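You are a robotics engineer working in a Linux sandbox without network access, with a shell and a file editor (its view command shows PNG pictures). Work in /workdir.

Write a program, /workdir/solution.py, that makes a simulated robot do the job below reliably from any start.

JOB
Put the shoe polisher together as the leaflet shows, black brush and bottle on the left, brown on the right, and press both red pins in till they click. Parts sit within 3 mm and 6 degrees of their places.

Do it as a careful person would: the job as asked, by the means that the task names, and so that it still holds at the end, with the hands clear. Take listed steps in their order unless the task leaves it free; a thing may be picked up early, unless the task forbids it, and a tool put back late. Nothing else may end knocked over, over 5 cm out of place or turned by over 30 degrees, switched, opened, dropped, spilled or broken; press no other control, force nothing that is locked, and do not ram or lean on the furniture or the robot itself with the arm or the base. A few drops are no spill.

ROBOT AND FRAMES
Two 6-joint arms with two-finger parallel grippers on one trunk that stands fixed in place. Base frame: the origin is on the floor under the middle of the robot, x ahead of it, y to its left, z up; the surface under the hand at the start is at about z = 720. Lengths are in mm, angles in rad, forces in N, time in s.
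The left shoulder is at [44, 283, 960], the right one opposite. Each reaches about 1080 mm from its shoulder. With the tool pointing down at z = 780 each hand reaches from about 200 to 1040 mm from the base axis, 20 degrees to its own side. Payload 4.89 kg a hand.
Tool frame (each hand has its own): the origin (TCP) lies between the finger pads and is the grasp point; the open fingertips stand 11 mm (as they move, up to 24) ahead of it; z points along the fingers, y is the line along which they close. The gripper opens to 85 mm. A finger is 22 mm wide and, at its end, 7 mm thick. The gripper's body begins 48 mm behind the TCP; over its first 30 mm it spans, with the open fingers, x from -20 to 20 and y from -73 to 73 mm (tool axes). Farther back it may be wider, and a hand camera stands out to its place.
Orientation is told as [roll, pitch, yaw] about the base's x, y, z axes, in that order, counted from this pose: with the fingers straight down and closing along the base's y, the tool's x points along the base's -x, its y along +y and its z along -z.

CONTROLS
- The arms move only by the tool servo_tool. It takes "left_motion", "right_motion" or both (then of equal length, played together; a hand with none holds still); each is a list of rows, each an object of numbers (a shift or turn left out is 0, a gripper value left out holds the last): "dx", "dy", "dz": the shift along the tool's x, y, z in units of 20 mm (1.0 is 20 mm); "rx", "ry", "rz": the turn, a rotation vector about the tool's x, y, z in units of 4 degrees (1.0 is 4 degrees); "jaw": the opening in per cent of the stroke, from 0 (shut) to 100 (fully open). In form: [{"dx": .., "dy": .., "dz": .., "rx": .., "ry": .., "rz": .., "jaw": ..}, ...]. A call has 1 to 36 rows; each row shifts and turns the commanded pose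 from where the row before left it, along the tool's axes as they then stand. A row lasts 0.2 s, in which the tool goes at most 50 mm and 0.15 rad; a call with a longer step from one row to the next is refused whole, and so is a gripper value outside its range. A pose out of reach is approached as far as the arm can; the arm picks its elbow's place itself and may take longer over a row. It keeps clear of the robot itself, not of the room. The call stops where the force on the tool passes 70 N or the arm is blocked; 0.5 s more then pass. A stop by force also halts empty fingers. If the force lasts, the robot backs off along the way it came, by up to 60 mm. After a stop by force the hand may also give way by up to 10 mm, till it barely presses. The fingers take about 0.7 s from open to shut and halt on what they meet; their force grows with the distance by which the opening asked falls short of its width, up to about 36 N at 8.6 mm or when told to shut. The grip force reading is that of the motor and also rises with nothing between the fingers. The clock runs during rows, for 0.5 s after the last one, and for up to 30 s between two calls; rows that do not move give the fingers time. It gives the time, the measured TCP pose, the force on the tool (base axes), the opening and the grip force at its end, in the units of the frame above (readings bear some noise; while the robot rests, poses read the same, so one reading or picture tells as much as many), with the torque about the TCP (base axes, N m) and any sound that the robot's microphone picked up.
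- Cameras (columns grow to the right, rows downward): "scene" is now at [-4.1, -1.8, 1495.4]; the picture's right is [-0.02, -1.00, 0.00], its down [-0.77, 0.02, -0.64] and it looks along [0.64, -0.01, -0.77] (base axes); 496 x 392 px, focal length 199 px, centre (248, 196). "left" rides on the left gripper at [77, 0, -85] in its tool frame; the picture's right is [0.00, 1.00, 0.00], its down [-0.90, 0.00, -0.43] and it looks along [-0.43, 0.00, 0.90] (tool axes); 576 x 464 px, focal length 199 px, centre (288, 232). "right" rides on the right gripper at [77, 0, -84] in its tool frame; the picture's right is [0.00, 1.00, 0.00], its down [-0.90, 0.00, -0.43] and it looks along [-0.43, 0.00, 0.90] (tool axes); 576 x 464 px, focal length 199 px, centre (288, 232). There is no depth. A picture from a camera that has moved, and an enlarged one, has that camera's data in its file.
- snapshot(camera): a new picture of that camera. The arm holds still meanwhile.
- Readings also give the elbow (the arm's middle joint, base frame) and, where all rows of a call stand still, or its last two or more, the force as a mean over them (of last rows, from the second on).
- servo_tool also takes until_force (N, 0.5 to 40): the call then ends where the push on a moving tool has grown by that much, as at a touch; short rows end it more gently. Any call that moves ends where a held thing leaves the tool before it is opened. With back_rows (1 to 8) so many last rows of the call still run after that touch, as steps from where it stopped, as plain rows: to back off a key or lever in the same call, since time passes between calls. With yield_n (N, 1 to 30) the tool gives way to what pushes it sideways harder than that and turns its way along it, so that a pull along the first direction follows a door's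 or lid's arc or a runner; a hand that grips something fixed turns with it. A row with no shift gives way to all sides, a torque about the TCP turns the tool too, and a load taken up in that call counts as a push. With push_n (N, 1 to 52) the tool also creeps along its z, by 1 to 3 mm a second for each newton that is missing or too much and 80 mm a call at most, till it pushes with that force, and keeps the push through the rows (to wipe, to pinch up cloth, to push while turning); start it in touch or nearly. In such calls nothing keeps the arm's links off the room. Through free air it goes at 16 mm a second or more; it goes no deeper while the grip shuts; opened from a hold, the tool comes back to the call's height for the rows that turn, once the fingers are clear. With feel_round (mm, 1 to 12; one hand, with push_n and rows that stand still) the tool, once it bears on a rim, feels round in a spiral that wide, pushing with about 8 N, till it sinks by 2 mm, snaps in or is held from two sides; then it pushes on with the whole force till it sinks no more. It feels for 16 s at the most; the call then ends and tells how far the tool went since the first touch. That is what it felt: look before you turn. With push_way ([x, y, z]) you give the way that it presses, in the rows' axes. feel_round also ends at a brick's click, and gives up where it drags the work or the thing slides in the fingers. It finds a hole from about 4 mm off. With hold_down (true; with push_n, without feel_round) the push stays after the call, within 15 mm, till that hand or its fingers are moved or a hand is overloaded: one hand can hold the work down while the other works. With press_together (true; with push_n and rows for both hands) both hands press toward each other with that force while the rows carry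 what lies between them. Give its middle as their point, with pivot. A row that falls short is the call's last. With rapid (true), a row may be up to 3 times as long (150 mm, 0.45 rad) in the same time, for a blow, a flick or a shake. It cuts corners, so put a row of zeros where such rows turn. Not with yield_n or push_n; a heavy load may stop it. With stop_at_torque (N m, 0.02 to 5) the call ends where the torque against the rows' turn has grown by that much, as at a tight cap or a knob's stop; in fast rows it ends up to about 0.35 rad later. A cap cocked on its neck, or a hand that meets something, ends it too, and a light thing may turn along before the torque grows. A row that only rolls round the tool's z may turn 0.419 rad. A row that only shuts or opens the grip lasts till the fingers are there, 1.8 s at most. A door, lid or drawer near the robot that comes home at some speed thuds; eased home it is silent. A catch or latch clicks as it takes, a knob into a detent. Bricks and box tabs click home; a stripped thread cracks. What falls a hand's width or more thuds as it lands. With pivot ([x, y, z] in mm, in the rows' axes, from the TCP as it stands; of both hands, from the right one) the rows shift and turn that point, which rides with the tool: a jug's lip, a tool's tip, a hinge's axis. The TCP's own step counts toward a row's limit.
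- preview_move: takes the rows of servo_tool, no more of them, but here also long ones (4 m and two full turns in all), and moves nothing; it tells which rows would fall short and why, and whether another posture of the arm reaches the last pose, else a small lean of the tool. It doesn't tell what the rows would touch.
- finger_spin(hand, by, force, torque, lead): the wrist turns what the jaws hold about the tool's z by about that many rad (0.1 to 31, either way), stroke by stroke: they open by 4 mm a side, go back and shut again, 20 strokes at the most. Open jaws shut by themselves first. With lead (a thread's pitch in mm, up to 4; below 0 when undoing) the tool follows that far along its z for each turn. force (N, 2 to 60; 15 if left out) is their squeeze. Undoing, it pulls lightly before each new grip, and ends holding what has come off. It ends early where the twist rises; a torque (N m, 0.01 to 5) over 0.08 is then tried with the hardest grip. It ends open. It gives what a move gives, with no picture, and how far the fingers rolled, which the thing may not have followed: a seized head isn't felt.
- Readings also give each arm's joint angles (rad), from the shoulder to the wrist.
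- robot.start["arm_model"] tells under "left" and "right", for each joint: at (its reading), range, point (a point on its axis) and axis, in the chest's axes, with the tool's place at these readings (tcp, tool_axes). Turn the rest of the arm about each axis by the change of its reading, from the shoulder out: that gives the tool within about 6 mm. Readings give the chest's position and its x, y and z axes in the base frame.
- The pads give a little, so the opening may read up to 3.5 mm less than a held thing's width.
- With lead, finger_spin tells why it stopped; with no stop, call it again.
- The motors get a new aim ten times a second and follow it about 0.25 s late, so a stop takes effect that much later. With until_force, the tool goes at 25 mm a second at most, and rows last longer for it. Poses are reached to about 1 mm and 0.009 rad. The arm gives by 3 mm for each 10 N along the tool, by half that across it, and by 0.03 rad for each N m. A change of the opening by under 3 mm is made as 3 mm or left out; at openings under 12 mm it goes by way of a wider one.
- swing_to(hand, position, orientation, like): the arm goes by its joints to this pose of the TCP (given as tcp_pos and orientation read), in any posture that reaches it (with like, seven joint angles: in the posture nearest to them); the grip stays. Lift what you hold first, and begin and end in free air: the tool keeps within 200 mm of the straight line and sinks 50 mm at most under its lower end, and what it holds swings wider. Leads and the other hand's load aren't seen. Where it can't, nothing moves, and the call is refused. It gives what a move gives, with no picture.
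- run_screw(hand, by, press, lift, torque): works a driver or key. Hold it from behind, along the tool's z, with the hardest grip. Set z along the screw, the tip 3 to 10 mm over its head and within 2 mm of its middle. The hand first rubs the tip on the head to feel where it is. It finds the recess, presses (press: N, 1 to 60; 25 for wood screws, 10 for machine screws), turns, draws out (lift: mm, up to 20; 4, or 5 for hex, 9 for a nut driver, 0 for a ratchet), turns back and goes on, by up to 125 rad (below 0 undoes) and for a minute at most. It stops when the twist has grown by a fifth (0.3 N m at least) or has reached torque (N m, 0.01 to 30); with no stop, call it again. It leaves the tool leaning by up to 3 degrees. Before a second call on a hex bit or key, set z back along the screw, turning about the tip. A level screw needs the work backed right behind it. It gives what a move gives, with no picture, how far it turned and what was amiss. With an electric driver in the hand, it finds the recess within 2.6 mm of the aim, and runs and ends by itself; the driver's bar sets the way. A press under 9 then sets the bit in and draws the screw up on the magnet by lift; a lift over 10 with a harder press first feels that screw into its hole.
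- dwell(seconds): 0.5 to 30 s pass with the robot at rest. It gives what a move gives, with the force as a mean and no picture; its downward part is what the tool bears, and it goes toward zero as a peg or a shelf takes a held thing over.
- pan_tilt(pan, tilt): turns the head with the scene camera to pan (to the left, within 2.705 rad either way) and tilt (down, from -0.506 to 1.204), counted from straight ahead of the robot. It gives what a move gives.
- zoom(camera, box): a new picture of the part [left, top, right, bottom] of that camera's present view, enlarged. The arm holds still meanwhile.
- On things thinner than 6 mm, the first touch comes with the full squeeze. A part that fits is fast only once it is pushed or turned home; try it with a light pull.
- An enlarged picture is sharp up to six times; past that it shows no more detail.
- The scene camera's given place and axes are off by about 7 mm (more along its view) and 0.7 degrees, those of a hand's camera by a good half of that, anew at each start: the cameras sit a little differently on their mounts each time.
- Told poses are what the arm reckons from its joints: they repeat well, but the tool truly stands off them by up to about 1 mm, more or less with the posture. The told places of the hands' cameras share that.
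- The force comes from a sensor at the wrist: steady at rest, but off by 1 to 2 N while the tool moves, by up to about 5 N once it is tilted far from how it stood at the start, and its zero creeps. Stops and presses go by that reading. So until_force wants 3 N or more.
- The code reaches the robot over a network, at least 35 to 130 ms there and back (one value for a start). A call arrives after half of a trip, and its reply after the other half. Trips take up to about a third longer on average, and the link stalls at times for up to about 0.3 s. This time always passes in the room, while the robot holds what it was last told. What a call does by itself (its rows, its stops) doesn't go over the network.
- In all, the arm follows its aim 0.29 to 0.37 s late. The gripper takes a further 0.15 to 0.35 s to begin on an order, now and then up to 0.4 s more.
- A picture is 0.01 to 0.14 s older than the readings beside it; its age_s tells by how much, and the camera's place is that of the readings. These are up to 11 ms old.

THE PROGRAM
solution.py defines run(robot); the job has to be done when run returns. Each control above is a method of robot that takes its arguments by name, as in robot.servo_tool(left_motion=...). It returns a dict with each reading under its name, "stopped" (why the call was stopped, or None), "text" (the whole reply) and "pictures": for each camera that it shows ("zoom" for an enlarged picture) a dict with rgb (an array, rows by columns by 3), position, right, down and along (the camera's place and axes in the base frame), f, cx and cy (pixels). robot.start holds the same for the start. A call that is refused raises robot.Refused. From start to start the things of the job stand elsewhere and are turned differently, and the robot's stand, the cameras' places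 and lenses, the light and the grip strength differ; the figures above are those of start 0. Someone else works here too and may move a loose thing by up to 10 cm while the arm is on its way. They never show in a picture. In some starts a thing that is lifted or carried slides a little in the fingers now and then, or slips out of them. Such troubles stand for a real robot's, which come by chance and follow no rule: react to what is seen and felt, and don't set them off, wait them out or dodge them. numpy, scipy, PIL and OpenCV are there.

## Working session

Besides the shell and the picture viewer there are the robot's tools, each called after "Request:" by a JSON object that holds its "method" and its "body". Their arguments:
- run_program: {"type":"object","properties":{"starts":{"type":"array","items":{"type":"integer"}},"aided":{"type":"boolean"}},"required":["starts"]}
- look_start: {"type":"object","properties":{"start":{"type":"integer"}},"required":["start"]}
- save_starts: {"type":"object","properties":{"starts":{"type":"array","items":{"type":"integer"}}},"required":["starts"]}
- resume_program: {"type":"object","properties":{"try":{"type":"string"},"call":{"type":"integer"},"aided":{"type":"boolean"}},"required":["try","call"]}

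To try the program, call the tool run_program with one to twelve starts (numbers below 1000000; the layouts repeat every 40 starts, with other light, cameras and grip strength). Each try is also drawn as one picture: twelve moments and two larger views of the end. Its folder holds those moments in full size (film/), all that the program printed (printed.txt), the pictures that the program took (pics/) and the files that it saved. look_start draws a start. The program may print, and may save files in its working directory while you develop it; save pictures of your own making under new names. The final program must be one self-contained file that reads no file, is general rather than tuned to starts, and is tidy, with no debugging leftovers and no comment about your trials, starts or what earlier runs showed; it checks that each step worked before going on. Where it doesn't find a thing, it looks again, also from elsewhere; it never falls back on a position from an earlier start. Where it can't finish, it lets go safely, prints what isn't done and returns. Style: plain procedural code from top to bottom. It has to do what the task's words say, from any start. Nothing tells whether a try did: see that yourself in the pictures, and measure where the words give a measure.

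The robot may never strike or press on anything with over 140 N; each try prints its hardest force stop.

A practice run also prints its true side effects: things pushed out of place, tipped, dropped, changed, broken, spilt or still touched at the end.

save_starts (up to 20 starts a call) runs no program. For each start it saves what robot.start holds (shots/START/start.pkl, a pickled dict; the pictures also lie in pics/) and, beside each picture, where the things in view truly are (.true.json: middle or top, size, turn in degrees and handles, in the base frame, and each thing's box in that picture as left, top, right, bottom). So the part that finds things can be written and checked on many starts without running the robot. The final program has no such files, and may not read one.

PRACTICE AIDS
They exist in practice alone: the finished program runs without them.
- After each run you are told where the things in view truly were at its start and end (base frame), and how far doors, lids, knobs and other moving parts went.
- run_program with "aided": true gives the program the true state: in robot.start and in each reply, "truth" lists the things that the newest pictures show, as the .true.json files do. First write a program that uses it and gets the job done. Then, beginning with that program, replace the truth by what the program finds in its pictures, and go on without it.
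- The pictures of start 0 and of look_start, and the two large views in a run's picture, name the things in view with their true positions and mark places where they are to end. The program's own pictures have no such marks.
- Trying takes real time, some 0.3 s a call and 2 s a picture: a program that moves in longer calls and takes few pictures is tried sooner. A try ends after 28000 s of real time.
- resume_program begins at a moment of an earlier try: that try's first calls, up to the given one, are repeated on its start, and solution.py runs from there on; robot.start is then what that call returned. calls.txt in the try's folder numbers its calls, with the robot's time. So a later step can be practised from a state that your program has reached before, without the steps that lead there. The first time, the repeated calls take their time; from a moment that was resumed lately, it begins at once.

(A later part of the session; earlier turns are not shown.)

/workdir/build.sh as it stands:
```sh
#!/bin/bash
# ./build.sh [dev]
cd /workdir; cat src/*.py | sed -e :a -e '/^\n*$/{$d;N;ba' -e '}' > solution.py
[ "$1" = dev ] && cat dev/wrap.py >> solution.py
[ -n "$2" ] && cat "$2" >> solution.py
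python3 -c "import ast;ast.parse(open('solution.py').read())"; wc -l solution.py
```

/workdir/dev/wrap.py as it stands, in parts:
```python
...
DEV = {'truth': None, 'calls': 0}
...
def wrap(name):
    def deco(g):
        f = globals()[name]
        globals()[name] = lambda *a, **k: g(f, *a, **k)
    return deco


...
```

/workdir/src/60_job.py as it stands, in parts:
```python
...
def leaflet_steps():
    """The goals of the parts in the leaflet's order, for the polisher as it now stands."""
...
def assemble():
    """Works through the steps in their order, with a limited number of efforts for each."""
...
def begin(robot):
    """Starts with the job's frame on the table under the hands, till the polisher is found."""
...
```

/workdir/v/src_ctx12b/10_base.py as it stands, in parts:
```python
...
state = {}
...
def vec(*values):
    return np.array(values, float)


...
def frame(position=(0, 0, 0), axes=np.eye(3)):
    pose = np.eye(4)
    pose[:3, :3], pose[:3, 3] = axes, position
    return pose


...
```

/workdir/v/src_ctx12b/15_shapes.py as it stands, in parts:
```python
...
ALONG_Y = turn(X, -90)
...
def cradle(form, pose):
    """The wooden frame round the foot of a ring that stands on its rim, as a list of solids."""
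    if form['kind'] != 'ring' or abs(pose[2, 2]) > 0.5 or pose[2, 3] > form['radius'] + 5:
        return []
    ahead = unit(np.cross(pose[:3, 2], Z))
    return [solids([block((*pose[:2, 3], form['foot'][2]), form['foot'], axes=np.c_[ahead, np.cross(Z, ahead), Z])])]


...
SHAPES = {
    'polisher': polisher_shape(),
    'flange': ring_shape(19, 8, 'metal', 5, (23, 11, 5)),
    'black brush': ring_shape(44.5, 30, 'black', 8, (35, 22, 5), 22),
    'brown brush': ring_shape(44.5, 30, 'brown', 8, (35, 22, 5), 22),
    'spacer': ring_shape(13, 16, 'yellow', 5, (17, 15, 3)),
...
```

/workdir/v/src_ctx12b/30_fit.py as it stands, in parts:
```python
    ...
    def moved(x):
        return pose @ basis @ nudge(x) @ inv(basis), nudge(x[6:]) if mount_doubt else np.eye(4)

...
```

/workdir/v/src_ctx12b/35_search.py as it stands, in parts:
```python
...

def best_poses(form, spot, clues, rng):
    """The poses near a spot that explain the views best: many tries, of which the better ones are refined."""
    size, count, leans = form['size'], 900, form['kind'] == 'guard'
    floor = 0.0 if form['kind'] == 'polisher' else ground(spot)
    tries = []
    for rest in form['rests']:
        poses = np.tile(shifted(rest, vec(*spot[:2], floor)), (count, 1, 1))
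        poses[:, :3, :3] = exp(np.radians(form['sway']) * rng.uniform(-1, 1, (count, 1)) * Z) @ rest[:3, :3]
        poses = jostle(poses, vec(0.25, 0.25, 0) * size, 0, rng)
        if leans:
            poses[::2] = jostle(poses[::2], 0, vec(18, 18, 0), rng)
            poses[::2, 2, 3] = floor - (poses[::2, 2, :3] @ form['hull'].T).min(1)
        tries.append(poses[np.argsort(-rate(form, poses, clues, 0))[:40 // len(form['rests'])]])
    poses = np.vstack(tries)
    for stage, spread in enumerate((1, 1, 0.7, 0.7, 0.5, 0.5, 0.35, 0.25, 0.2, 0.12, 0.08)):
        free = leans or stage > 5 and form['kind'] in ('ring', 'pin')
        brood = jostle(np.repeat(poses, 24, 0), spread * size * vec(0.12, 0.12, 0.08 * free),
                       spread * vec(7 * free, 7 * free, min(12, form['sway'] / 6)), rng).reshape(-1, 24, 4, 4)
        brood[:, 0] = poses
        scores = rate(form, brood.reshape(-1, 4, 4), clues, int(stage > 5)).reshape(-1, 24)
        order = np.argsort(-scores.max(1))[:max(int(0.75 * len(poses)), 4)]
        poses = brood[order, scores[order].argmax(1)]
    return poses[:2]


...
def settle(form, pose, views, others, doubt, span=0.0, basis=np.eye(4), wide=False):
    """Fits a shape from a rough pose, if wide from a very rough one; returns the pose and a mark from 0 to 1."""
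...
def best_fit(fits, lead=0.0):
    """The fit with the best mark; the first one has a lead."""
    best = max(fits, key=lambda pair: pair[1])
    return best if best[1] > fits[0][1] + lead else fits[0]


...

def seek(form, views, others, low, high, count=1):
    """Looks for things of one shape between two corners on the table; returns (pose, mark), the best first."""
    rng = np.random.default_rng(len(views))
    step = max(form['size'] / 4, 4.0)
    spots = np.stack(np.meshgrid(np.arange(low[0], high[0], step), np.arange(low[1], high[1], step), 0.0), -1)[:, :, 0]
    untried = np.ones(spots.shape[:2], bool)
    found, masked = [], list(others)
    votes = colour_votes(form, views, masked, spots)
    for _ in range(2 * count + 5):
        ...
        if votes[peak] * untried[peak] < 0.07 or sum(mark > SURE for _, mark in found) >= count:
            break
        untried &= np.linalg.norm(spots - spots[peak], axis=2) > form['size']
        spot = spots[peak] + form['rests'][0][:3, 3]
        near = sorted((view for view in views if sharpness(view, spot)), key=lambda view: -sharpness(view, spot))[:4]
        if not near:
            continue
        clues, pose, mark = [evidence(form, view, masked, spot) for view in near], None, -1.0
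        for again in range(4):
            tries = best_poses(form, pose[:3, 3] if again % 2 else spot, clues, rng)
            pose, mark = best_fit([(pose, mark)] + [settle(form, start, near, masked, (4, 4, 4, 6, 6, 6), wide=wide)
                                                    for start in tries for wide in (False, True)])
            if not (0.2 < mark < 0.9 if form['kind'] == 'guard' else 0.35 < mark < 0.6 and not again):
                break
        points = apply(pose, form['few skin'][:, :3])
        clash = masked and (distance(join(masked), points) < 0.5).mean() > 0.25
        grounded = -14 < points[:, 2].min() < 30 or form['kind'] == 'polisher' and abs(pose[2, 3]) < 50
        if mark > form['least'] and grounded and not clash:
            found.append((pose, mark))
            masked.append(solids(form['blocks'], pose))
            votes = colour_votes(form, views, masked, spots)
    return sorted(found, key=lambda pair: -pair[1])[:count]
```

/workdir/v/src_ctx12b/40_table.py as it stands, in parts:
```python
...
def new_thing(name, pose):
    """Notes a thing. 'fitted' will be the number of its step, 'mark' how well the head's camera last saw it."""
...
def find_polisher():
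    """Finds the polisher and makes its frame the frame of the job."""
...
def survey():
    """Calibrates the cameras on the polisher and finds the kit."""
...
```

```bash
cd /workdir; export OMP_NUM_THREADS=1; cat dev/resume.py; sed -n 120,130p runs/056_start186/calls.txt; python3 - <<'E'
p='src/35_search.py'
s=open(p).read()
def rep(a,b):
    global s
    assert s.count(a)==1,a
    s=s.replace(a,b)
rep('''def best_poses(form, spot, clues, rng):
    """The poses near a spot that explain the views best: many tries, of which the better ones are refined."""
    size, count, leans = form['size'], 900, form['kind'] == 'guard'
''','''def best_poses(form, spot, clues, rng, leans):
    """The poses near a spot that explain the views best: many tries, of which the better ones are refined.

    Half of the tries lean out of the shape's ways to rest by some `leans` degrees.
    """
    size, count = form['size'], 900
''')
rep("vec(18, 18, 0), rng)","vec(leans, leans, 0), rng)")
rep("free = leans or stage","free = leans > 0 or stage")
rep('''        for again in range(4):
            tries = best_poses(form, pose[:3, 3] if again % 2 else spot, clues, rng)
            pose, mark = best_fit([(pose, mark)] + [settle(form, start, near, masked, (4, 4, 4, 6, 6, 6), wide=wide)
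                                                    for start in tries for wide in (False, True)])
            if not (0.2 < mark < 0.9 if form['kind'] == 'guard' else 0.35 < mark < 0.6 and not again):
                break
''','''        for again, (leans, hopeless, good) in enumerate(rounds(form)):
            if not again or hopeless < mark < good:
                tries = best_poses(form, pose[:3, 3] if again % 2 else spot, clues, rng, leans)
                pose, mark = best_fit([(pose, mark)] + [settle(form, start, near, masked, (4, 4, 4, 6, 6, 6), wide=wide)
                                                        for start in tries for wide in (False, True)])
''')
rep('''def seek(form''','''def rounds(form):
    """For each round of tries at a spot: how far the shape may lean, and between which marks the round is worth it.

    Guards often lean on something; other parts only after one of them has been dropped or moved.
    """
    if form['kind'] == 'guard':
        return [(18, 0.2, 0.9)] * 4
    return [(0, 0.35, 0.6)] * 2 + [(28, 0.1, 0.6), (28, 0.25, 0.6)] * ('lost at' in state)


def seek(form''')
open(p,'w').write(s)
E
cat > v/resume2.py <<'E'


def MAIN(robot):
    pics = {}
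    for c in ('left', 'right', 'scene'):
        r = robot.snapshot(camera=c); pics.update(r['pictures'])
    robot.start = dict(r, pictures=pics)
    begin(robot)
    find_polisher(); survey()
    state['things'] = [t for t in state['things'] if not (t['name'] == 'flange' and abs(t['pose'][1, 3]) < 260)]
    for step in leaflet_steps()[:2]:
        new_thing('flange', step['final'])['fitted'] = step['number']
    state['cradles'] += cradle(SHAPES['black brush'], frame((95, 335, 43), ALONG_Y)) + cradle(SHAPES['buff'], frame((95, 402, 42), ALONG_Y))
    for s in (1, -1): state['cradles'] += cradle(SHAPES['flange'], frame((-15, 290 * s, 18), ALONG_Y))
    state['lost at'] = vec(95, 335, 0)
    assemble()


@wrap('keep_watch')
def _(f):
    if any(t['fitted'] == 3 for t in state['things']) and any(t['fitted'] == 7 for t in state['things']) or DEV['calls'] > 330: raise RuntimeError('enough')
    f()
E
./build.sh dev v/resume2.py
```

```text
"""resume.py RUN PLAN [extra.py]: builds solution.py so that it goes on from that plan of that run; prints the call number."""
import sys, pickle, glob, base64, zlib, subprocess
d=glob.glob(f'/workdir/runs/{sys.argv[1]}*/')[0]
L=pickle.load(open(d+'log.pkl','rb'))
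s=L['pics'][int(sys.argv[2][1:])]['state'] if sys.argv[2][0]=='p' else L['plans'][int(sys.argv[2])]
blob=base64.b64encode(zlib.compress(pickle.dumps(s))).decode()
open('/workdir/v/resume_part.py','w').write(f'''
import base64, zlib
def resumed(robot):
    s = pickle.loads(zlib.decompress(base64.b64decode("{blob}")))
    state.clear(); state['misses'] = 0; state.update(s); state.update(robot=robot, reply=robot.start, heard='')
    state['things'] = [dict({{'mark': 0.0}}, **t, form=SHAPES[t['name']]) for t in s['things']]
    DEV['calls'] = s['calls']
    if s['M'] is not None: DEV['M'] = s['M']
    go()
def go():
    assemble(); print('left:', [s['name'] for s in still_to_do()])
MAIN = resumed
'''+(open(sys.argv[3]).read() if len(sys.argv)>3 else ''))
subprocess.run(['/workdir/build.sh','dev','/workdir/v/resume_part.py']); print(d,'call',s['calls'])
120 246.6 s servo_tool
121 248.4 s servo_tool
122 249.8 s servo_tool
123 251.3 s dwell
124 252.6 s servo_tool
125 253.9 s servo_tool
126 258.0 s servo_tool
127 258.1 s zoom
128 258.2 s zoom
129 258.3 s zoom
130 262.8 s servo_tool
2461 solution.py
```

Request:
{"method": "resume_program", "body": {"try": "056_start186", "call": 126, "aided": true}}

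```text
start 186: the program crashed; ended at 258 s after 3 calls; force stops 0; side effects: none; picture: runs/057_start186/film.png
truly, at the start (base frame, mm): metal flange middle [735.0, 370.0, 747.0], turned 0.0 degrees; black brush wheel middle [845.0, 415.0, 772.0], turned 0.0 degrees; yellow spacer middle [735.0, 470.0, 742.0], turned 180.0 degrees; felt buff middle [845.0, 482.0, 771.0], turned -1.0 degrees; metal flange middle [735.0, 420.0, 747.0], turned 0.0 degrees; green splash guard middle [872.0, 346.0, 736.0], turned 103.0 degrees; black cream bottle middle [662.0, 296.0, 766.0], turned 63.0 degrees; metal flange middle [735.0, -210.0, 747.0], turned 0.0 degrees; brown brush wheel middle [845.0, -255.0, 772.0], turned 0.0 degrees; yellow spacer middle [735.0, -310.0, 742.0], turned 180.0 degrees; felt buff middle [845.0, -322.0, 771.0], turned -1.0 degrees; metal flange middle [735.0, -260.0, 747.0], turned 0.0 degrees; green splash guard middle [906.0, -128.0, 731.0], turned 79.0 degrees; brown cream bottle middle [642.0, -177.0, 766.0], turned -156.0 degrees; red locking pin middle [609.0, 486.0, 736.0], turned 79.0 degrees; red locking pin middle [627.0, -260.0, 736.0], turned -4.0 degrees
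truly, at the end (base frame, mm): metal flange middle [750.0, 158.0, 795.0], turned 0.0 degrees; black brush wheel middle [845.0, 443.0, 771.0], turned -102.0 degrees; yellow spacer middle [735.0, 470.0, 742.0], turned 180.0 degrees; felt buff middle [845.0, 492.0, 772.0], turned -90.0 degrees; metal flange middle [735.0, 420.0, 747.0], turned 0.0 degrees; green splash guard middle [872.0, 344.0, 736.0], turned 102.0 degrees; black cream bottle middle [662.0, 296.0, 766.0], turned 63.0 degrees; metal flange middle [750.0, 2.0, 795.0], turned 0.0 degrees; brown brush wheel middle [845.0, -255.0, 772.0], turned 0.0 degrees; felt buff middle [845.0, -322.0, 771.0], turned -1.0 degrees; metal flange middle [735.0, -260.0, 747.0], turned 0.0 degrees; green splash guard middle [906.0, -128.0, 731.0], turned 79.0 degrees; brown cream bottle middle [642.0, -177.0, 766.0], turned -156.0 degrees; red locking pin middle [609.0, 486.0, 736.0], turned 79.0 degrees; red locking pin middle [627.0, -260.0, 736.0], turned -4.0 degrees
Traceback (most recent call last):
  File "solution.py", line 2422, in _
    globals().get('MAIN', f)(Spy(robot))
    ~~~~~~~~~~~~~~~~~~~~~~~~^^^^^^^^^^^^
  File "solution.py", line 2447, in MAIN
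    begin(robot)
    ~~~~~^^^^^^^
  File "solution.py", line 2237, in begin
    state['aim'] = {hand: tool(hand) for hand in HANDS}
                          ~~~~^^^^^^
  File "solution.py", line 407, in tool
    axes = Rotation.from_euler('xyz', reply[hand + '_orientation']).as_matrix() @ DOWN
                                      ~~~~~^^^^^^^^^^^^^^^^^^^^^^^
KeyError: 'left_orientation'

Traceback (most recent call last):
  File "solution.py", line 2316, in <lambda>
    globals()[name] = lambda *a, **k: g(f, *a, **k)
                                      ~^^^^^^^^^^^^
  File "solution.py", line 2425, in _
    import resource; note('NOTE memory', resource.getrusage(0).ru_maxrss // 1024, 'MB cpu', round(_time.process_time()))
                     ~~~~^^^^^^^^^^^^^^^^^^^^^^^^^^^^^^^^^^^^^^^^^^^^^^^^^^^^^^^^^^^^^^^^^^^^^^^^^^^^^^^^^^^^^^^^^^^^^^^
  File "solution.py", line 2273, in note
    TRACE.append(f"[{DEV['calls']:4d} {state['reply']['time_s']:6.1f}] " + ' '.join(str(x) for x in a))
                                       ~~~~~~~~~~~~~~^^^^^^^^^^
KeyError: 'time_s'
```

```bash
cd /workdir; sed -i 's/robot.start = dict(r, pictures=pics)/robot.start = dict(robot.start, pictures=pics)/' v/resume2.py; ./build.sh dev v/resume2.py
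```

```text
2461 solution.py
```

Request:
{"method": "resume_program", "body": {"try": "056_start186", "call": 126, "aided": true}}

```text
start 186: the program ran to its end; ended at 905 s after 331 calls; force stops 0; side effects: none; picture: runs/058_start186/film.png
truly, at the start (base frame, mm): metal flange middle [735.0, 370.0, 747.0], turned 0.0 degrees; black brush wheel middle [845.0, 415.0, 772.0], turned 0.0 degrees; yellow spacer middle [735.0, 470.0, 742.0], turned 180.0 degrees; felt buff middle [845.0, 482.0, 771.0], turned -1.0 degrees; metal flange middle [735.0, 420.0, 747.0], turned 0.0 degrees; green splash guard middle [872.0, 346.0, 736.0], turned 103.0 degrees; black cream bottle middle [662.0, 296.0, 766.0], turned 63.0 degrees; metal flange middle [735.0, -210.0, 747.0], turned 0.0 degrees; brown brush wheel middle [845.0, -255.0, 772.0], turned 0.0 degrees; yellow spacer middle [735.0, -310.0, 742.0], turned 180.0 degrees; felt buff middle [845.0, -322.0, 771.0], turned -1.0 degrees; metal flange middle [735.0, -260.0, 747.0], turned 0.0 degrees; green splash guard middle [906.0, -128.0, 731.0], turned 79.0 degrees; brown cream bottle middle [642.0, -177.0, 766.0], turned -156.0 degrees; red locking pin middle [609.0, 486.0, 736.0], turned 79.0 degrees; red locking pin middle [627.0, -260.0, 736.0], turned -4.0 degrees
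truly, at the end (base frame, mm): metal flange middle [750.0, 158.0, 795.0], turned 0.0 degrees; black brush wheel middle [834.0, 349.0, 748.0], turned -150.0 degrees; yellow spacer middle [735.0, 470.0, 742.0], turned 180.0 degrees; felt buff middle [843.0, 535.0, 741.0], turned -91.0 degrees; metal flange middle [735.0, 420.0, 747.0], turned 0.0 degrees; green splash guard middle [897.0, 282.0, 731.0], turned 116.0 degrees; black cream bottle middle [662.0, 296.0, 766.0], turned 63.0 degrees; metal flange middle [750.0, 2.0, 795.0], turned 0.0 degrees; brown brush wheel middle [845.0, -255.0, 772.0], turned 0.0 degrees; felt buff middle [845.0, -322.0, 771.0], turned 2.0 degrees; metal flange middle [735.0, -260.0, 747.0], turned 0.0 degrees; green splash guard middle [906.0, -128.0, 731.0], turned 79.0 degrees; brown cream bottle middle [642.0, -177.0, 766.0], turned -156.0 degrees; red locking pin middle [609.0, 486.0, 736.0], turned 79.0 degrees; red locking pin middle [627.0, -261.0, 736.0], turned -4.0 degrees; shoe polisher middle [750.0, 80.0, 777.0], turned -90.0 degrees
The black brush slipped out of the fingers.
Traceback (most recent call last):
  File "solution.py", line 2422, in _
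    globals().get('MAIN', f)(Spy(robot))
    ~~~~~~~~~~~~~~~~~~~~~~~~^^^^^^^^^^^^
  File "solution.py", line 2455, in MAIN
    assemble()
    ~~~~~~~~^^
  File "solution.py", line 2198, in assemble
    keep_watch()
    ~~~~~~~~~~^^
  File "solution.py", line 2316, in <lambda>
    globals()[name] = lambda *a, **k: g(f, *a, **k)
                                      ~^^^^^^^^^^^^
  File "solution.py", line 2460, in _
    if any(t['fitted'] == 3 for t in state['things']) and any(t['fitted'] == 7 for t in state['things']) or DEV['calls'] > 330: raise RuntimeError('enough')
                                                                                                                                ^^^^^^^^^^^^^^^^^^^^^^^^^^^^
RuntimeError: enough
```

```bash
cd /workdir; cp v/final_056.py solution.py; grep -vE "look [0-9]+ |^\[.{11}\]   [lr] (travel|set_jaw)" runs/058_start186/trace.txt | cut -c1-230 | sed -n 1,200p
```

```text
[  25  286.9] NOTE calib left True [750.1  79.2 730.2] [-1.   0.8 -7.1]
[  27  296.4]   l feel_height<calibration_tour<survey 16 rows  until=5 p [-36.6  -0.8 118.6] miss [-0.6 -0.8 12.8] F [-0.2, -0.4, 0.9] gap 0.0 stopped in row 14 (left hand): F's line, as far along as the tool got
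[  28  297.9]   l feel_height<calibration_tour<survey 4 rows  push_=4 p [-36.6  -0.8 118.6] miss [-0.6 -0.7 -0. ] F [-1.3, -0.1, 4.3] gap 0.0 
[  29  299.0]   l feel_height<calibration_tour<survey 2 rows   p [-36.5  -0.5 185.9] miss [ 0.1  0.3 -2.7] F [-0.2, 0.0, -0.4] gap 0.0 
[  29  299.0] NOTE calib left True [750.3  79.4 729.1] [-1.2  0.2 -6.1]
[  49  331.7] NOTE calib right True [749.   79.  730.9] [-1.6 -4.4  5.1]
[  51  341.2]   r feel_height<calibration_tour<survey 16 rows  until=5 p [-37.2   0.4 117.7] miss [-1.2  0.4 11.9] F [-0.3, 0.3, 1.7] gap 0.0 stopped in row 15 (right hand): F's line, as far along as the tool got
[  52  342.8]   r feel_height<calibration_tour<survey 4 rows  push_=4 p [-37.2   0.4 117.6] miss [-1.   0.3 -0.1] F [-0.1, 0.4, 3.4] gap 0.0 
[  53  343.9]   r feel_height<calibration_tour<survey 2 rows   p [-37.   -0.4 186.4] miss [ 0.2 -0.8 -1.2] F [-0.2, -0.1, 0.2] gap 0.0 
[  53  343.9] NOTE calib right True [749.5  78.7 728.8] [-1.3 -5.5  7. ]
[  58  349.6] FOUND 40.6s missing {'black brush': 1, 'flange': 2}
[  58  349.6]       leaflet [299.8 105.9 128.2] [-86. -11.  50.] 
[  58  349.6]       leaflet [ 348.9 -345.8  121.5] [-83.  -0.  56.] 
[  58  349.6]       guard [121.6 264.2   7.3] [89. 20. 42.] (truth-est [ 0.4 -0.2 -0.3] tilt 65)
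[  58  349.6]       guard [ 155.9 -207.9    2. ] [ 92. -18.  34.] (truth-est [ 0.1 -0.1  0. ] tilt 69)
[  58  349.6]       buff [  95.  -402.1   41.4] [  -0. -100.    0.] (truth-est [-0.   0.1  0.6] tilt 90)
[  58  349.6]       buff [ 96.6 417.3  41.5] [  2. -99.  16.] (truth-est [-1.6 -5.3  1.5] tilt 74)
[  58  349.6]       brown brush [  94.2 -334.1   44.6] [  2. 100.  -6.] (truth-est [ 0.8 -0.9 -1.6] tilt 90)
[  58  349.6]       black bottle [-88.  216.2  37.8] [ -0.  -0. 100.] (truth-est [-0.  -0.2 -0.8] tilt 0)
[  58  349.6]       brown bottle [-108.  -256.9   37.8] [ -0.   0. 100.] (truth-est [ 0.  -0.1 -0.8] tilt 0)
[  58  349.6]       bowl [  68.6 -569.6   16.5] [ -1.   2. 100.] 
[  58  349.6]       nail brush [ -84.9 -579.5    9.5] [  0.   1. 100.] 
[  58  349.6]       spacer [-14.9 390.4  12.3] [   1. -100.   -3.] (truth-est [-0.1 -0.4  0.7] tilt 90)
[  58  349.6]       spacer [ -15.2 -389.5   12.3] [ -1. 100.   3.] (truth-est [ 0.2 -0.5  0.7] tilt 90)
[  58  349.6]       pin [-122.2 -330.6    6.7] [  7. 100.  -7.] (truth-est [-0.   0.5 -0.4] tilt 90)
[  58  349.6]       pin [-132.2  404.1    6.7] [ 98. -19.  -6.] (truth-est [ 1.  -0.  -0.3] tilt 90)
[  58  349.6]       flange [-15.4 340.   18.7] [   1. -100.    2.] (truth-est [ 0.4  0.  -0.7] tilt 90)
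[  58  349.6]       flange [ -15.1 -340.    18.3] [ -0. 100.  -1.] (truth-est [ 0.1  0.  -0.3] tilt 90)
[  58  349.6]       post [-95.  340.2  11.1] [ -0.  -2. 100.] 
[  58  349.6]       post [ -95.1 -340.    10.9] [  0.   1. 100.] 
[  58  349.6]       stand [ 144.7 -242.8    8.4] [  3.  -2. 100.] 
[  58  349.6]       stand [144.2 243.4   8.8] [  3.  -1. 100.] 
[  61  349.6] watch 0 gu86 gu87 bu84 bu52 br68 bl85 br74 sp84 sp70 pi57 pi67 fl73 fl68
[  61  349.6] NOTE search 0
[  71  397.1] FOUND 2.9s missing {}
[  71  397.1]       black brush [ 94.6 364.3  42.1] [ -1. -68.  73.] (truth-est [ 0.4 -1.3 -0.1] tilt 44)
[  75  409.2] confirm black brush [38, 39] True mark 0.68 [ 94.5 364.1  42.4] moved [-0.2 -0.2  0.3] axis [  0. -68.  73.] (truth-est [ 0.5 -1.1 -0.4] tilt 44)
[  79  414.0] watch 1 gu87 gu87 bu84 bu67 br70 bl85 br75 sp84 sp71 pi57 pi67 fl72 fl68 bl73
[  79  414.0] PLAN 1 0.2s ('black brush', array([ 94.5, 364.1,  42.4])) ('left', 'cost 5.3 lean 2/45 to', array([ 0., 97., 66.]), 'grip', array([21.9,  0. , 28.9]), 85, 85, '')
[  83  420.5] confirm black brush [43, 44] True mark 0.74 [ 94.5 364.   41.9] moved [-0.  -0.  -0.5] axis [  0. -68.  73.] (truth-est [ 0.5 -1.   0.1] tilt 44)
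[  84  421.5]   l take<transfer<carry_out 1 rows jaw85  p [ 94.3 387.8 105.9] miss [-0.  -0.5  1. ] F [-0.3, -0.8, 0.2] gap 85.2 
[  85  423.3]   l take<transfer<carry_out 5 rows  until=6 p [ 94.3 387.1  77.5] miss [-0.  -0.2 -0.4] F [-0.6, -0.7, 0.3] gap 85.2 
[  86  425.0]   l take<transfer<carry_out 4 rows  until=6 p [ 94.4 387.3  69.5] miss [ 0.1  0.3 -0.4] F [-0.5, -0.8, -0.1] gap 85.2 
[  89  432.9]   l take<transfer<carry_out 2 rows   p [ 94.6 389.2 124.3] miss [ -0.4  -8.2 -11.3] F [-0.5, -0.3, -0.4] gap 85.2 
[  89  432.9] NOTE look again black brush [ 94.5 364.   41.9] 0.00 transfer<carry_out<assemble
[  93  438.0] confirm black brush [45, 46] True mark 0.79 [105.2 355.2  37. ] moved [10.7 -8.8 -5. ] axis [-21. -40.  89.] (truth-est [-0.2 -0.2 -1. ] tilt 26)
[  97  442.4] watch 2 gu84 gu86 bu84 bu62 br71 bl85 br74 sp84 sp69 pi58 pi69 fl76 fl64 bl71
[  97  442.4] PLAN 2 0.1s ('black brush', array([105.2, 355.2,  37. ])) ('left', 'cost 5.6 lean 25/45 to', array([ 0., 97., 66.]), 'grip', array([21.9,  0. , 28.9]), 85, 85, '')
[ 101  448.7] confirm black brush [50, 51] True mark 0.79 [104.8 355.3  36.2] moved [-0.3  0.1 -0.7] axis [-17. -40.  90.] (truth-est [ 0.2 -0.3 -0.2] tilt 26)
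[ 102  450.0]   l take<transfer<carry_out 2 rows jaw85  p [ 87.6 398.9  85.3] miss [-0.5  0.1  0.2] F [0.1, -0.5, -0.2] gap 85.2 
[ 103  451.8]   l take<transfer<carry_out 5 rows  until=6 p [ 95.  389.3  61.2] miss [-0.1  0.3  0.3] F [0.3, -0.3, 0.7] gap 85.2 
[ 104  453.2]   l take<transfer<carry_out 4 rows  until=6 p [ 97.2 386.3  54.4] miss [0.1 0.2 0.7] F [-0.2, -0.4, 0.2] gap 85.2 
[ 107  459.4]   l take<transfer<carry_out 2 rows   p [ 82.7 405.7 103.3] miss [ 0.5 -5.5 -3.9] F [0.0, -0.2, -0.1] gap 85.2 
[ 107  459.4] NOTE look again black brush [104.8 355.3  36.2] 0.00 transfer<carry_out<assemble
[ 111  464.8] confirm black brush [52, 53] True mark 0.78 [105.1 355.3  36.8] moved [0.2 0.  0.6] axis [-19. -40.  90.] (truth-est [-0.1 -0.3  0.2] tilt 27)
[ 130  489.0] NOTE polisher ([0.0, 0.0, 0.0], 0.0) -> ([0.02, -0.17, 0.0], 0.01) [([750.0, 80.0, 777.0], -90.0)] assemble<MAIN<_run_code
[ 134  495.1] watch 3 gu83 gu86 bu84 bu64 br70 bl85 br75 sp83 sp69 pi57 pi69 fl77 fl68 bl71
[ 134  495.1] PLAN 3 3.7s ('black brush', array([105.1, 355.3,  36.8])) ('left', 'cost 6.3 lean 12/55 to', array([-155. ,    0. ,   44.4]), 'grip', array([24.5,  0. , 26.7]), 85, 85, '')
[ 138  505.2] confirm black brush [69, 70] True mark 0.79 [104.6 355.5  36.2] moved [-0.4  0.1 -0.7] axis [-16. -41.  90.] (truth-est [ 0.4 -0.5  0.8] tilt 27)
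[ 139  506.2]   l take<transfer<carry_out 1 rows jaw85  p [103.9 390.6  92.9] miss [0.7 0.1 0.3] F [-0.3, -0.4, -0.4] gap 85.2 
[ 140  508.0]   l take<transfer<carry_out 5 rows  until=6 p [106.  385.9  65.6] miss [ 0.4  0.3 -0.5] F [-0.5, -0.6, 0.2] gap 85.2 
[ 141  509.5]   l take<transfer<carry_out 4 rows  until=6 p [107.1 385.   58.2] miss [ 0.9  0.9 -0.1] F [-0.3, -0.7, -0.3] gap 85.2 
[ 143  513.7]   l take<transfer<carry_out 6 rows  until=20 p [106.9 384.8  88.1] miss [ 0.3  0.4 -0.2] F [-0.9, -0.5, -1.6] gap 78.7 
[ 146  517.4]   l let_go<transfer<carry_out 3 rows   p [105.6 388.3 115.7] miss [ 0.5 -0.1  0. ] F [-0.3, -0.1, -0.1] gap 0.0 
[ 147  518.9]   l let_go<transfer<carry_out 4 rows   p [102.2 395.2 149.8] miss [ 0.2  0.4 -0.2] F [0.1, -0.5, -0.4] gap 0.0 
[ 147  518.9] PRINT The black brush slipped out of the fingers.
[ 147  518.9] NOTE forget None ['black brush'] transfer<carry_out<assemble
[ 147  518.9] NOTE second_opinion 
[ 147  518.9] NOTE search 1
[ 172  565.0] FOUND 2.6s missing {}
[ 172  565.0]       black brush [113.3 362.2  23.9] [ -1.  -2. 100.] (truth-est [-0.3 -0.2  0.1] tilt 0)
[ 176  577.0] confirm black brush [84, 85] True mark 0.79 [112.7 361.9  23.8] moved [-0.6 -0.3 -0.2] axis [  2.  -1. 100.] (truth-est [0.3 0.1 0.2] tilt 0)
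[ 180  581.8] NOTE look again guard [121.6 264.2   7.3] 0.49 keep_watch<assemble<MAIN
[ 184  591.1] confirm guard [89, 90] True mark 0.87 [128.3 253.2   2.5] moved [  6.7 -11.   -4.7] axis [93. 10. 35.] (truth-est [-0.3 -1.2 -0.5] tilt 69)
[ 184  591.1] NOTE look again buff [ 96.6 417.3  41.5] 0.26 keep_watch<assemble<MAIN
[ 188  602.4] confirm buff [91, 92] True mark 0.96 [ 95.1 449.   12.8] moved [ -1.5  31.8 -28.7] axis [-0. 26. 97.] (truth-est [-0.1 -0.  -0.8] tilt 15)
[ 188  602.4] watch 4 gu85 bu85 br69 bl86 br75 sp84 sp69 pi57 pi68 fl77 fl64 bl74
[ 188  602.4] PLAN 4 3.6s ('black brush', array([112.7, 361.9,  23.8])) ('left', 'cost 6.0 lean 44/45 to', array([-155. ,    0. ,   44.4]), 'grip', array([21.9,  0. , 28.9]), 85, 85, '')
[ 192  615.8] confirm black brush [93, 94] True mark 0.81 [113.  360.5  23.5] moved [ 0.3 -1.4 -0.3] axis [  0.   1. 100.] (truth-est [-0.   1.5  0.5] tilt 0)
[ 193  617.0]   l take<transfer<carry_out 1 rows jaw85  p [102.6 420.   52.3] miss [ 0.5 -0.5 -0.1] F [1.1, -0.1, 0.3] gap 84.7 
[ 194  618.8]   l take<transfer<carry_out 5 rows  until=6 p [105.4 401.1  32.9] miss [-0.1 -0.4 -0.7] F [0.6, -1.1, 0.3] gap 84.7 
[ 195  620.3]   l take<transfer<carry_out 4 rows  until=6 p [106.2 396.   27.7] miss [-0.3  0.2 -0.3] F [0.6, -0.9, 0.2] gap 84.7 
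[ 198  626.0]   l take<transfer<carry_out 2 rows   p [100.1 434.6  66. ] miss [ 0.5 -0.  -0.4] F [0.9, -1.2, -0.1] gap 0.0 
[ 198  626.0] NOTE look again black brush [113.  360.5  23.5] 0.00 transfer<carry_out<assemble
[ 202  633.4] confirm black brush [95, 96] True mark 0.76 [120.6 329.4  23.8] moved [  7.6 -31.1   0.3] axis [  2.   0. 100.] (truth-est [ 0.4 -0.4  0.2] tilt 0)
[ 204  644.3]   l shove<assemble<MAIN 16 rows  until=5 p [185.5 329.8  26.7] miss [ 0.9  0.4 -0.9] F [-0.6, -0.8, 0.5] gap 0.0 
[ 205  646.4]   l shove<assemble<MAIN 7 rows  until=8 p [165.3 329.3  26.3] miss [ 0.7 -0.1 -1.3] F [0.3, -0.7, 0.0] gap 0.0 
[ 206  647.3]   l shove<assemble<MAIN 1 rows   p [167.9 329.2  26. ] miss [ 0.2 -0.2 -0.8] F [-0.9, -0.8, -0.2] gap 0.0 
[ 207  648.4]   l shove<assemble<MAIN 2 rows   p [167.8 330.3  86.4] miss [ 0.   0.9 -0.2] F [-0.5, -0.7, -0.9] gap 0.0 
[ 207  648.4] NOTE look again black brush [105.9 329.4  23.8] 0.00 shove<assemble<MAIN
[ 211  655.1] confirm black brush [97, 98] True mark 0.78 [109.2 329.6  23.6] moved [ 3.3  0.2 -0.2] axis [  1.   1. 100.] (truth-est [-0.2  0.4  0.4] tilt 0)
[ 211  655.1] NOTE shove True ['black brush'] assemble<MAIN<_run_code
[ 215  660.0] watch 5 gu46 gu87 bu84 bu49 br68 bl85 br73 sp82 sp69 pi57 pi70 fl77 fl66 bl76
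[ 215  660.0] NOTE no plan 5 black brush
[ 217  674.5]   l shove<loosen<assemble 16 rows  until=5 p [173.7 329.7  27.6] miss [0.5 0.1 0. ] F [-0.2, -0.8, 1.1] gap 0.0 
[ 218  676.6]   l shove<loosen<assemble 7 rows  until=8 p [153.4 329.5  28.4] miss [ 0.2 -0.1  0.8] F [-0.5, -1.0, -0.1] gap 0.0 
[ 219  677.7]   l shove<loosen<assemble 1 rows   p [156.2 329.2  28.4] miss [-0.  -0.4  0.6] F [-1.0, -0.7, -0.1] gap 0.0 
[ 220  678.8]   l shove<loosen<assemble 2 rows   p [156.4 329.2  87.7] miss [ 0.2 -0.4 -0.1] F [-0.5, -0.8, -0.4] gap 0.0 
[ 220  678.8] NOTE look again black brush [ 94.2 329.6  23.6] 0.76 shove<loosen<assemble
[ 224  685.6] confirm black brush [102, 103] True mark 0.78 [ 97.6 329.8  23.4] moved [ 3.3  0.2 -0.2] axis [  1.   2. 100.] (truth-est [0.4 0.2 0.6] tilt 0)
[ 224  685.6] NOTE shove True ['black brush'] loosen<assemble<MAIN
[ 228  690.4] watch 6 gu44 gu87 bu84 bu49 br69 bl85 br74 sp84 sp69 pi56 pi69 fl77 fl64 bl76
[ 228  690.4] NOTE no plan 6 black brush
[ 230  704.5]   l shove<loosen<assemble 16 rows  until=5 p [166.2 330.4  31.6] miss [1.1 0.6 1.5] F [-0.7, -0.3, 0.8] gap 0.0 
[ 231  706.6]   l shove<loosen<assemble 7 rows  until=8 p [145.1 330.7  30.1] miss [-0.   0.9 -0. ] F [0.0, -0.2, 0.1] gap 0.0 
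[ 232  707.5]   l shove<loosen<assemble 1 rows   p [148.1 330.5  30.4] miss [-0.   0.3  0.3] F [-0.5, -0.1, -0.1] gap 0.0 
[ 233  708.6]   l shove<loosen<assemble 2 rows   p [148.1 330.7  90.6] miss [-0.1  0.6  0.5] F [-1.0, 0.2, 0.4] gap 0.0 
[ 233  708.6] NOTE look again black brush [ 82.5 329.8  23.4] 0.76 shove<loosen<assemble
[ 237  715.4] confirm black brush [107, 108] True mark 0.77 [ 85.8 330.3  23.4] moved [ 3.2  0.4 -0. ] axis [  2.   2. 100.] (truth-est [ 0.2 -0.3  0.6] tilt 0)
[ 237  715.4] NOTE shove True ['black brush'] loosen<assemble<MAIN
[ 256  741.7] NOTE polisher ([0.02, -0.17, 0.0], 0.01) -> ([0.04, -0.29, 0.0], 0.07) [([750.0, 80.0, 777.0], -90.0)] assemble<MAIN<_run_code
[ 260  747.8] watch 7 gu45 gu87 bu84 bu52 br69 bl85 br74 sp84 sp67 pi57 pi69 fl78 fl69 bl76
[ 260  747.8] NOTE no plan 7 black brush
[ 262  761.6]   l shove<loosen<assemble 16 rows  until=5 p [ 41.8 285.9  27.3] miss [ 1.3  0.9 -0.3] F [-0.8, -0.5, -0.2] gap 0.0 
[ 263  763.7]   l shove<loosen<assemble 7 rows  until=8 p [ 54.8 299.   27. ] miss [ 0.2 -0.1 -0.6] F [-1.3, -1.0, -0.5] gap 0.0 
[ 264  764.6]   l shove<loosen<assemble 1 rows   p [ 52.6 297.1  27. ] miss [ 0.1  0.1 -0.6] F [-1.1, -0.5, -0.7] gap 0.0 
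[ 265  765.8]   l shove<loosen<assemble 2 rows   p [ 53.  297.2  86.6] miss [ 0.4  0.2 -0.9] F [-0.3, -1.0, -1.0] gap 0.0 
[ 265  765.8] NOTE look again black brush [ 96.5 341.   23.4] 0.76 shove<loosen<assemble
[ 269  772.5] confirm black brush [124, 125] True mark 0.73 [ 94.1 338.5  23.5] moved [-2.4 -2.4  0.1] axis [  0.   0. 100.] (truth-est [-0.1 -0.5  0.5] tilt 0)
[ 269  772.5] NOTE shove True ['black brush'] loosen<assemble<MAIN
[ 269  772.5] NOTE second_opinion 
[ 269  772.5] NOTE search 1
[ 294  816.8] FOUND 23.6s missing {'black brush': 1}
[ 297  816.8] watch 8 gu41 gu87 bu85 bu51 br66 bl86 br73 sp84 sp68 pi56 pi69 fl76 fl67 bl77
[ 297  816.8] PLAN 8 3.4s ('black brush', array([ 94.1, 338.5,  23.5])) ('left', 'cost 6.0 lean 45/45 to', array([-155. ,    0. ,   44.4]), 'grip', array([21.9,  0. , 28.9]), 85, 85, '')
[ 301  851.3] confirm black brush [142, 143] True mark 0.84 [ 93.  337.7  23.4] moved [-1.1 -0.9 -0. ] axis [ -0.   0. 100.] (truth-est [1.  0.3 0.6] tilt 0)
[ 302  852.3]   l take<transfer<carry_out 1 rows jaw85  p [110.9 395.5  53.6] miss [ 0.  -0.2  0.7] F [1.2, -1.4, 0.3] gap 85.2 
[ 303  854.1]   l take<transfer<carry_out 5 rows  until=6 p [105.  377.8  34.3] miss [-0.2  0.4  0.4] F [1.3, -1.2, 0.3] gap 85.2 
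[ 304  855.6]   l take<transfer<carry_out 4 rows  until=6 p [104.2 372.   28.7] miss [0.6 0.1 0.4] F [0.6, -1.0, 0.4] gap 85.2 
[ 306  859.7]   l take<transfer<carry_out 2 rows   p [115.  409.2  67.2] miss [-0.1 -0.1  0.2] F [0.8, -1.4, -0.2] gap 0.0 
[ 306  859.7] NOTE look again black brush [ 93.  337.7  23.4] 0.00 transfer<carry_out<assemble
[ 310  867.5] confirm black brush [144, 145] True mark 0.78 [ 83.8 302.5  22.3] moved [ -9.2 -35.2  -1.2] axis [  1. -16.  99.] (truth-est [ 0.2 -0.5 -0.3] tilt 10)
[ 310  867.5] NOTE shove False ['black brush'] assemble<MAIN<_run_code
[ 314  872.2] NOTE look again guard [128.3 253.2   2.5] 0.26 keep_watch<assemble<MAIN
[ 318  881.6] confirm guard [149, 150] True mark 0.83 [136.9 224.7   2.4] moved [  8.6 -28.6  -0.1] axis [90. 26. 35.] (truth-est [ 0.1 -0.7 -0.4] tilt 69)
[ 318  881.6] watch 9 gu88 bu85 bu48 br68 bl85 br74 sp80 sp68 pi56 pi67 fl75 fl66 bl77
[ 318  881.6] PLAN 9 0.1s ('black brush', array([ 83.8, 302.5,  22.3])) ('left', 'cost 5.7 lean 36/45 to', array([-0.1, 96.7, 66. ]), 'grip', array([21.9,  0. , 28.9]), 85, 85, '')
[ 322  888.7] confirm black brush [151, 152] True mark 0.83 [ 83.7 301.9  22. ] moved [-0.1 -0.6 -0.2] axis [ -0. -16.  99.] (truth-est [ 0.3  0.1 -0. ] tilt 10)
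[ 323  889.7]   l take<transfer<carry_out 1 rows jaw85  p [ 82.7 357.2  61.1] miss [-0.2  0.3 -0. ] F [0.8, -1.0, -0.3] gap 84.7 
[ 324  891.5]   l take<transfer<carry_out 5 rows  until=6 p [ 83.6 341.1  39.1] miss [ 0.4 -0.  -0.1] F [-0.1, -1.6, -0.3] gap 84.7 
[ 325  893.0]   l take<transfer<carry_out 4 rows  until=6 p [ 83.5 336.8  32.6] miss [ 0.3  0.3 -0.1] F [0.6, -1.2, 0.4] gap 84.7 
[ 327  897.4]   l take<transfer<carry_out 2 rows   p [ 82.7 368.5  76.9] miss [ 0.  -0.1 -0.5] F [0.9, -1.0, -0.1] gap 0.0 
[ 327  897.4] NOTE look again black brush [ 83.7 301.9  22. ] 0.00 transfer<carry_out<assemble
[ 331  904.5] confirm black brush [153, 154] True mark 0.79 [ 83.8 269.1  19.1] moved [  0.1 -32.8  -2.9] axis [  0.  -9. 100.] (truth-est [ 0.2 -0.1 -0.1] tilt 6)
Traceback (most recent call last):
  File "solution.py", line 2422, in _
    globals().get('MAIN', f)(Spy(robot))
    ~~~~~~~~~~~~~~~~~~~~~~~~^^^^^^^^^^^^
  File "solution.py", line 2455, in MAIN
    assemble()
    ~~~~~~~~^^
  File "solution.py", line 2198, in assemble
    keep_watch()
    ~~~~~~~~~~^^
  File "solution.py", line 2316, in <lambda>
    globals()[name] = lambda *a, **k: g(f, *a, **k)
                                      ~^^^^^^^^^^^^
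  File "solution.py", line 2460, in _
    if any(t['fitted'] == 3 for t in state['things']) and any(t['fitted'] == 7 for t in state['things']) or DEV['calls'] > 330: raise RuntimeError('enough')
                                                                                                                                ^^^^^^^^^^^^^^^^^^^^^^^^^^^^
RuntimeError: enough

[ 331  904.5] NOTE memory 381 MB cpu 116
```

```bash
cd /workdir; grep -E "^\[ *(8[6-9]|10[4-7]|14[1-6]|19[5-8]|30[4-6]|32[5-7]) " runs/058_start186/trace.txt | cut -c1-330
```

```text
[  86  425.0]   l take<transfer<carry_out 4 rows  until=6 p [ 94.4 387.3  69.5] miss [ 0.1  0.3 -0.4] F [-0.5, -0.8, -0.1] gap 85.2 
[  87  428.0]   l set_jaw<take<transfer 6 rows jaw0  p [ 95.5 393.9  77.8] miss [1.2 6.9 7.9] F [-3.0, 15.0, 13.3] gap 51.1 
[  88  431.8]   l set_jaw<take<transfer 4 rows jaw85  p [ 95.8 396.4  81.2] miss [ 1.5  9.4 11.3] F [-0.8, -0.5, 0.4] gap 85.2 
[  89  432.9]   l take<transfer<carry_out 2 rows   p [ 94.6 389.2 124.3] miss [ -0.4  -8.2 -11.3] F [-0.5, -0.3, -0.4] gap 85.2 
[  89  432.9] NOTE look again black brush [ 94.5 364.   41.9] 0.00 transfer<carry_out<assemble
[ 104  453.2]   l take<transfer<carry_out 4 rows  until=6 p [ 97.2 386.3  54.4] miss [0.1 0.2 0.7] F [-0.2, -0.4, 0.2] gap 85.2 
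[ 105  455.6]   l set_jaw<take<transfer 6 rows jaw0  p [ 96.5 389.4  56.9] miss [-0.6  3.3  3. ] F [-1.9, 8.4, 5.9] gap 73.9 
[ 106  458.3]   l set_jaw<take<transfer 3 rows jaw85  p [ 95.7 391.8  58.5] miss [-1.4  5.7  4.6] F [0.1, -0.2, 0.2] gap 85.2 
[ 107  459.4]   l take<transfer<carry_out 2 rows   p [ 82.7 405.7 103.3] miss [ 0.5 -5.5 -3.9] F [0.0, -0.2, -0.1] gap 85.2 
[ 107  459.4] NOTE look again black brush [104.8 355.3  36.2] 0.00 transfer<carry_out<assemble
[ 141  509.5]   l take<transfer<carry_out 4 rows  until=6 p [107.1 385.   58.2] miss [ 0.9  0.9 -0.1] F [-0.3, -0.7, -0.3] gap 85.2 
[ 142  511.8]   l set_jaw<take<transfer 6 rows jaw0  p [107.  384.9  58.5] miss [0.4 0.5 0.2] F [-0.3, -0.8, 0.0] gap 79.2 
[ 143  513.7]   l take<transfer<carry_out 6 rows  until=20 p [106.9 384.8  88.1] miss [ 0.3  0.4 -0.2] F [-0.9, -0.5, -1.6] gap 78.7 
[ 145  516.1]   l travel<line_up<bring_home 26 rows   p [106.8 384.7  96.1] miss [267.2 379.3  -0.5] F [-0.5, -0.5, -0.4] gap 0.0 
[ 146  517.4]   l let_go<transfer<carry_out 3 rows   p [105.6 388.3 115.7] miss [ 0.5 -0.1  0. ] F [-0.3, -0.1, -0.1] gap 0.0 
[ 195  620.3]   l take<transfer<carry_out 4 rows  until=6 p [106.2 396.   27.7] miss [-0.3  0.2 -0.3] F [0.6, -0.9, 0.2] gap 84.7 
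[ 196  623.4]   l set_jaw<take<transfer 6 rows jaw0  p [107.3 397.6  33.5] miss [0.8 1.8 5.5] F [-1.0, 0.9, 14.4] gap 0.0 
[ 198  626.0]   l take<transfer<carry_out 2 rows   p [100.1 434.6  66. ] miss [ 0.5 -0.  -0.4] F [0.9, -1.2, -0.1] gap 0.0 
[ 198  626.0] NOTE look again black brush [113.  360.5  23.5] 0.00 transfer<carry_out<assemble
[ 304  855.6]   l take<transfer<carry_out 4 rows  until=6 p [104.2 372.   28.7] miss [0.6 0.1 0.4] F [0.6, -1.0, 0.4] gap 85.2 
[ 305  858.7]   l set_jaw<take<transfer 6 rows jaw0  p [104.  371.7  28.7] miss [ 0.3 -0.2  0.4] F [1.1, -1.0, 0.1] gap 0.0 
[ 306  859.7]   l take<transfer<carry_out 2 rows   p [115.  409.2  67.2] miss [-0.1 -0.1  0.2] F [0.8, -1.4, -0.2] gap 0.0 
[ 306  859.7] NOTE look again black brush [ 93.  337.7  23.4] 0.00 transfer<carry_out<assemble
[ 325  893.0]   l take<transfer<carry_out 4 rows  until=6 p [ 83.5 336.8  32.6] miss [ 0.3  0.3 -0.1] F [0.6, -1.2, 0.4] gap 84.7 
[ 326  896.3]   l set_jaw<take<transfer 6 rows jaw0  p [ 83.1 336.6  32.8] miss [-0.1  0.1  0.1] F [0.4, -1.1, -0.2] gap 0.0 
[ 327  897.4]   l take<transfer<carry_out 2 rows   p [ 82.7 368.5  76.9] miss [ 0.  -0.1 -0.5] F [0.9, -1.0, -0.1] gap 0.0 
[ 327  897.4] NOTE look again black brush [ 83.7 301.9  22. ] 0.00 transfer<carry_out<assemble
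```

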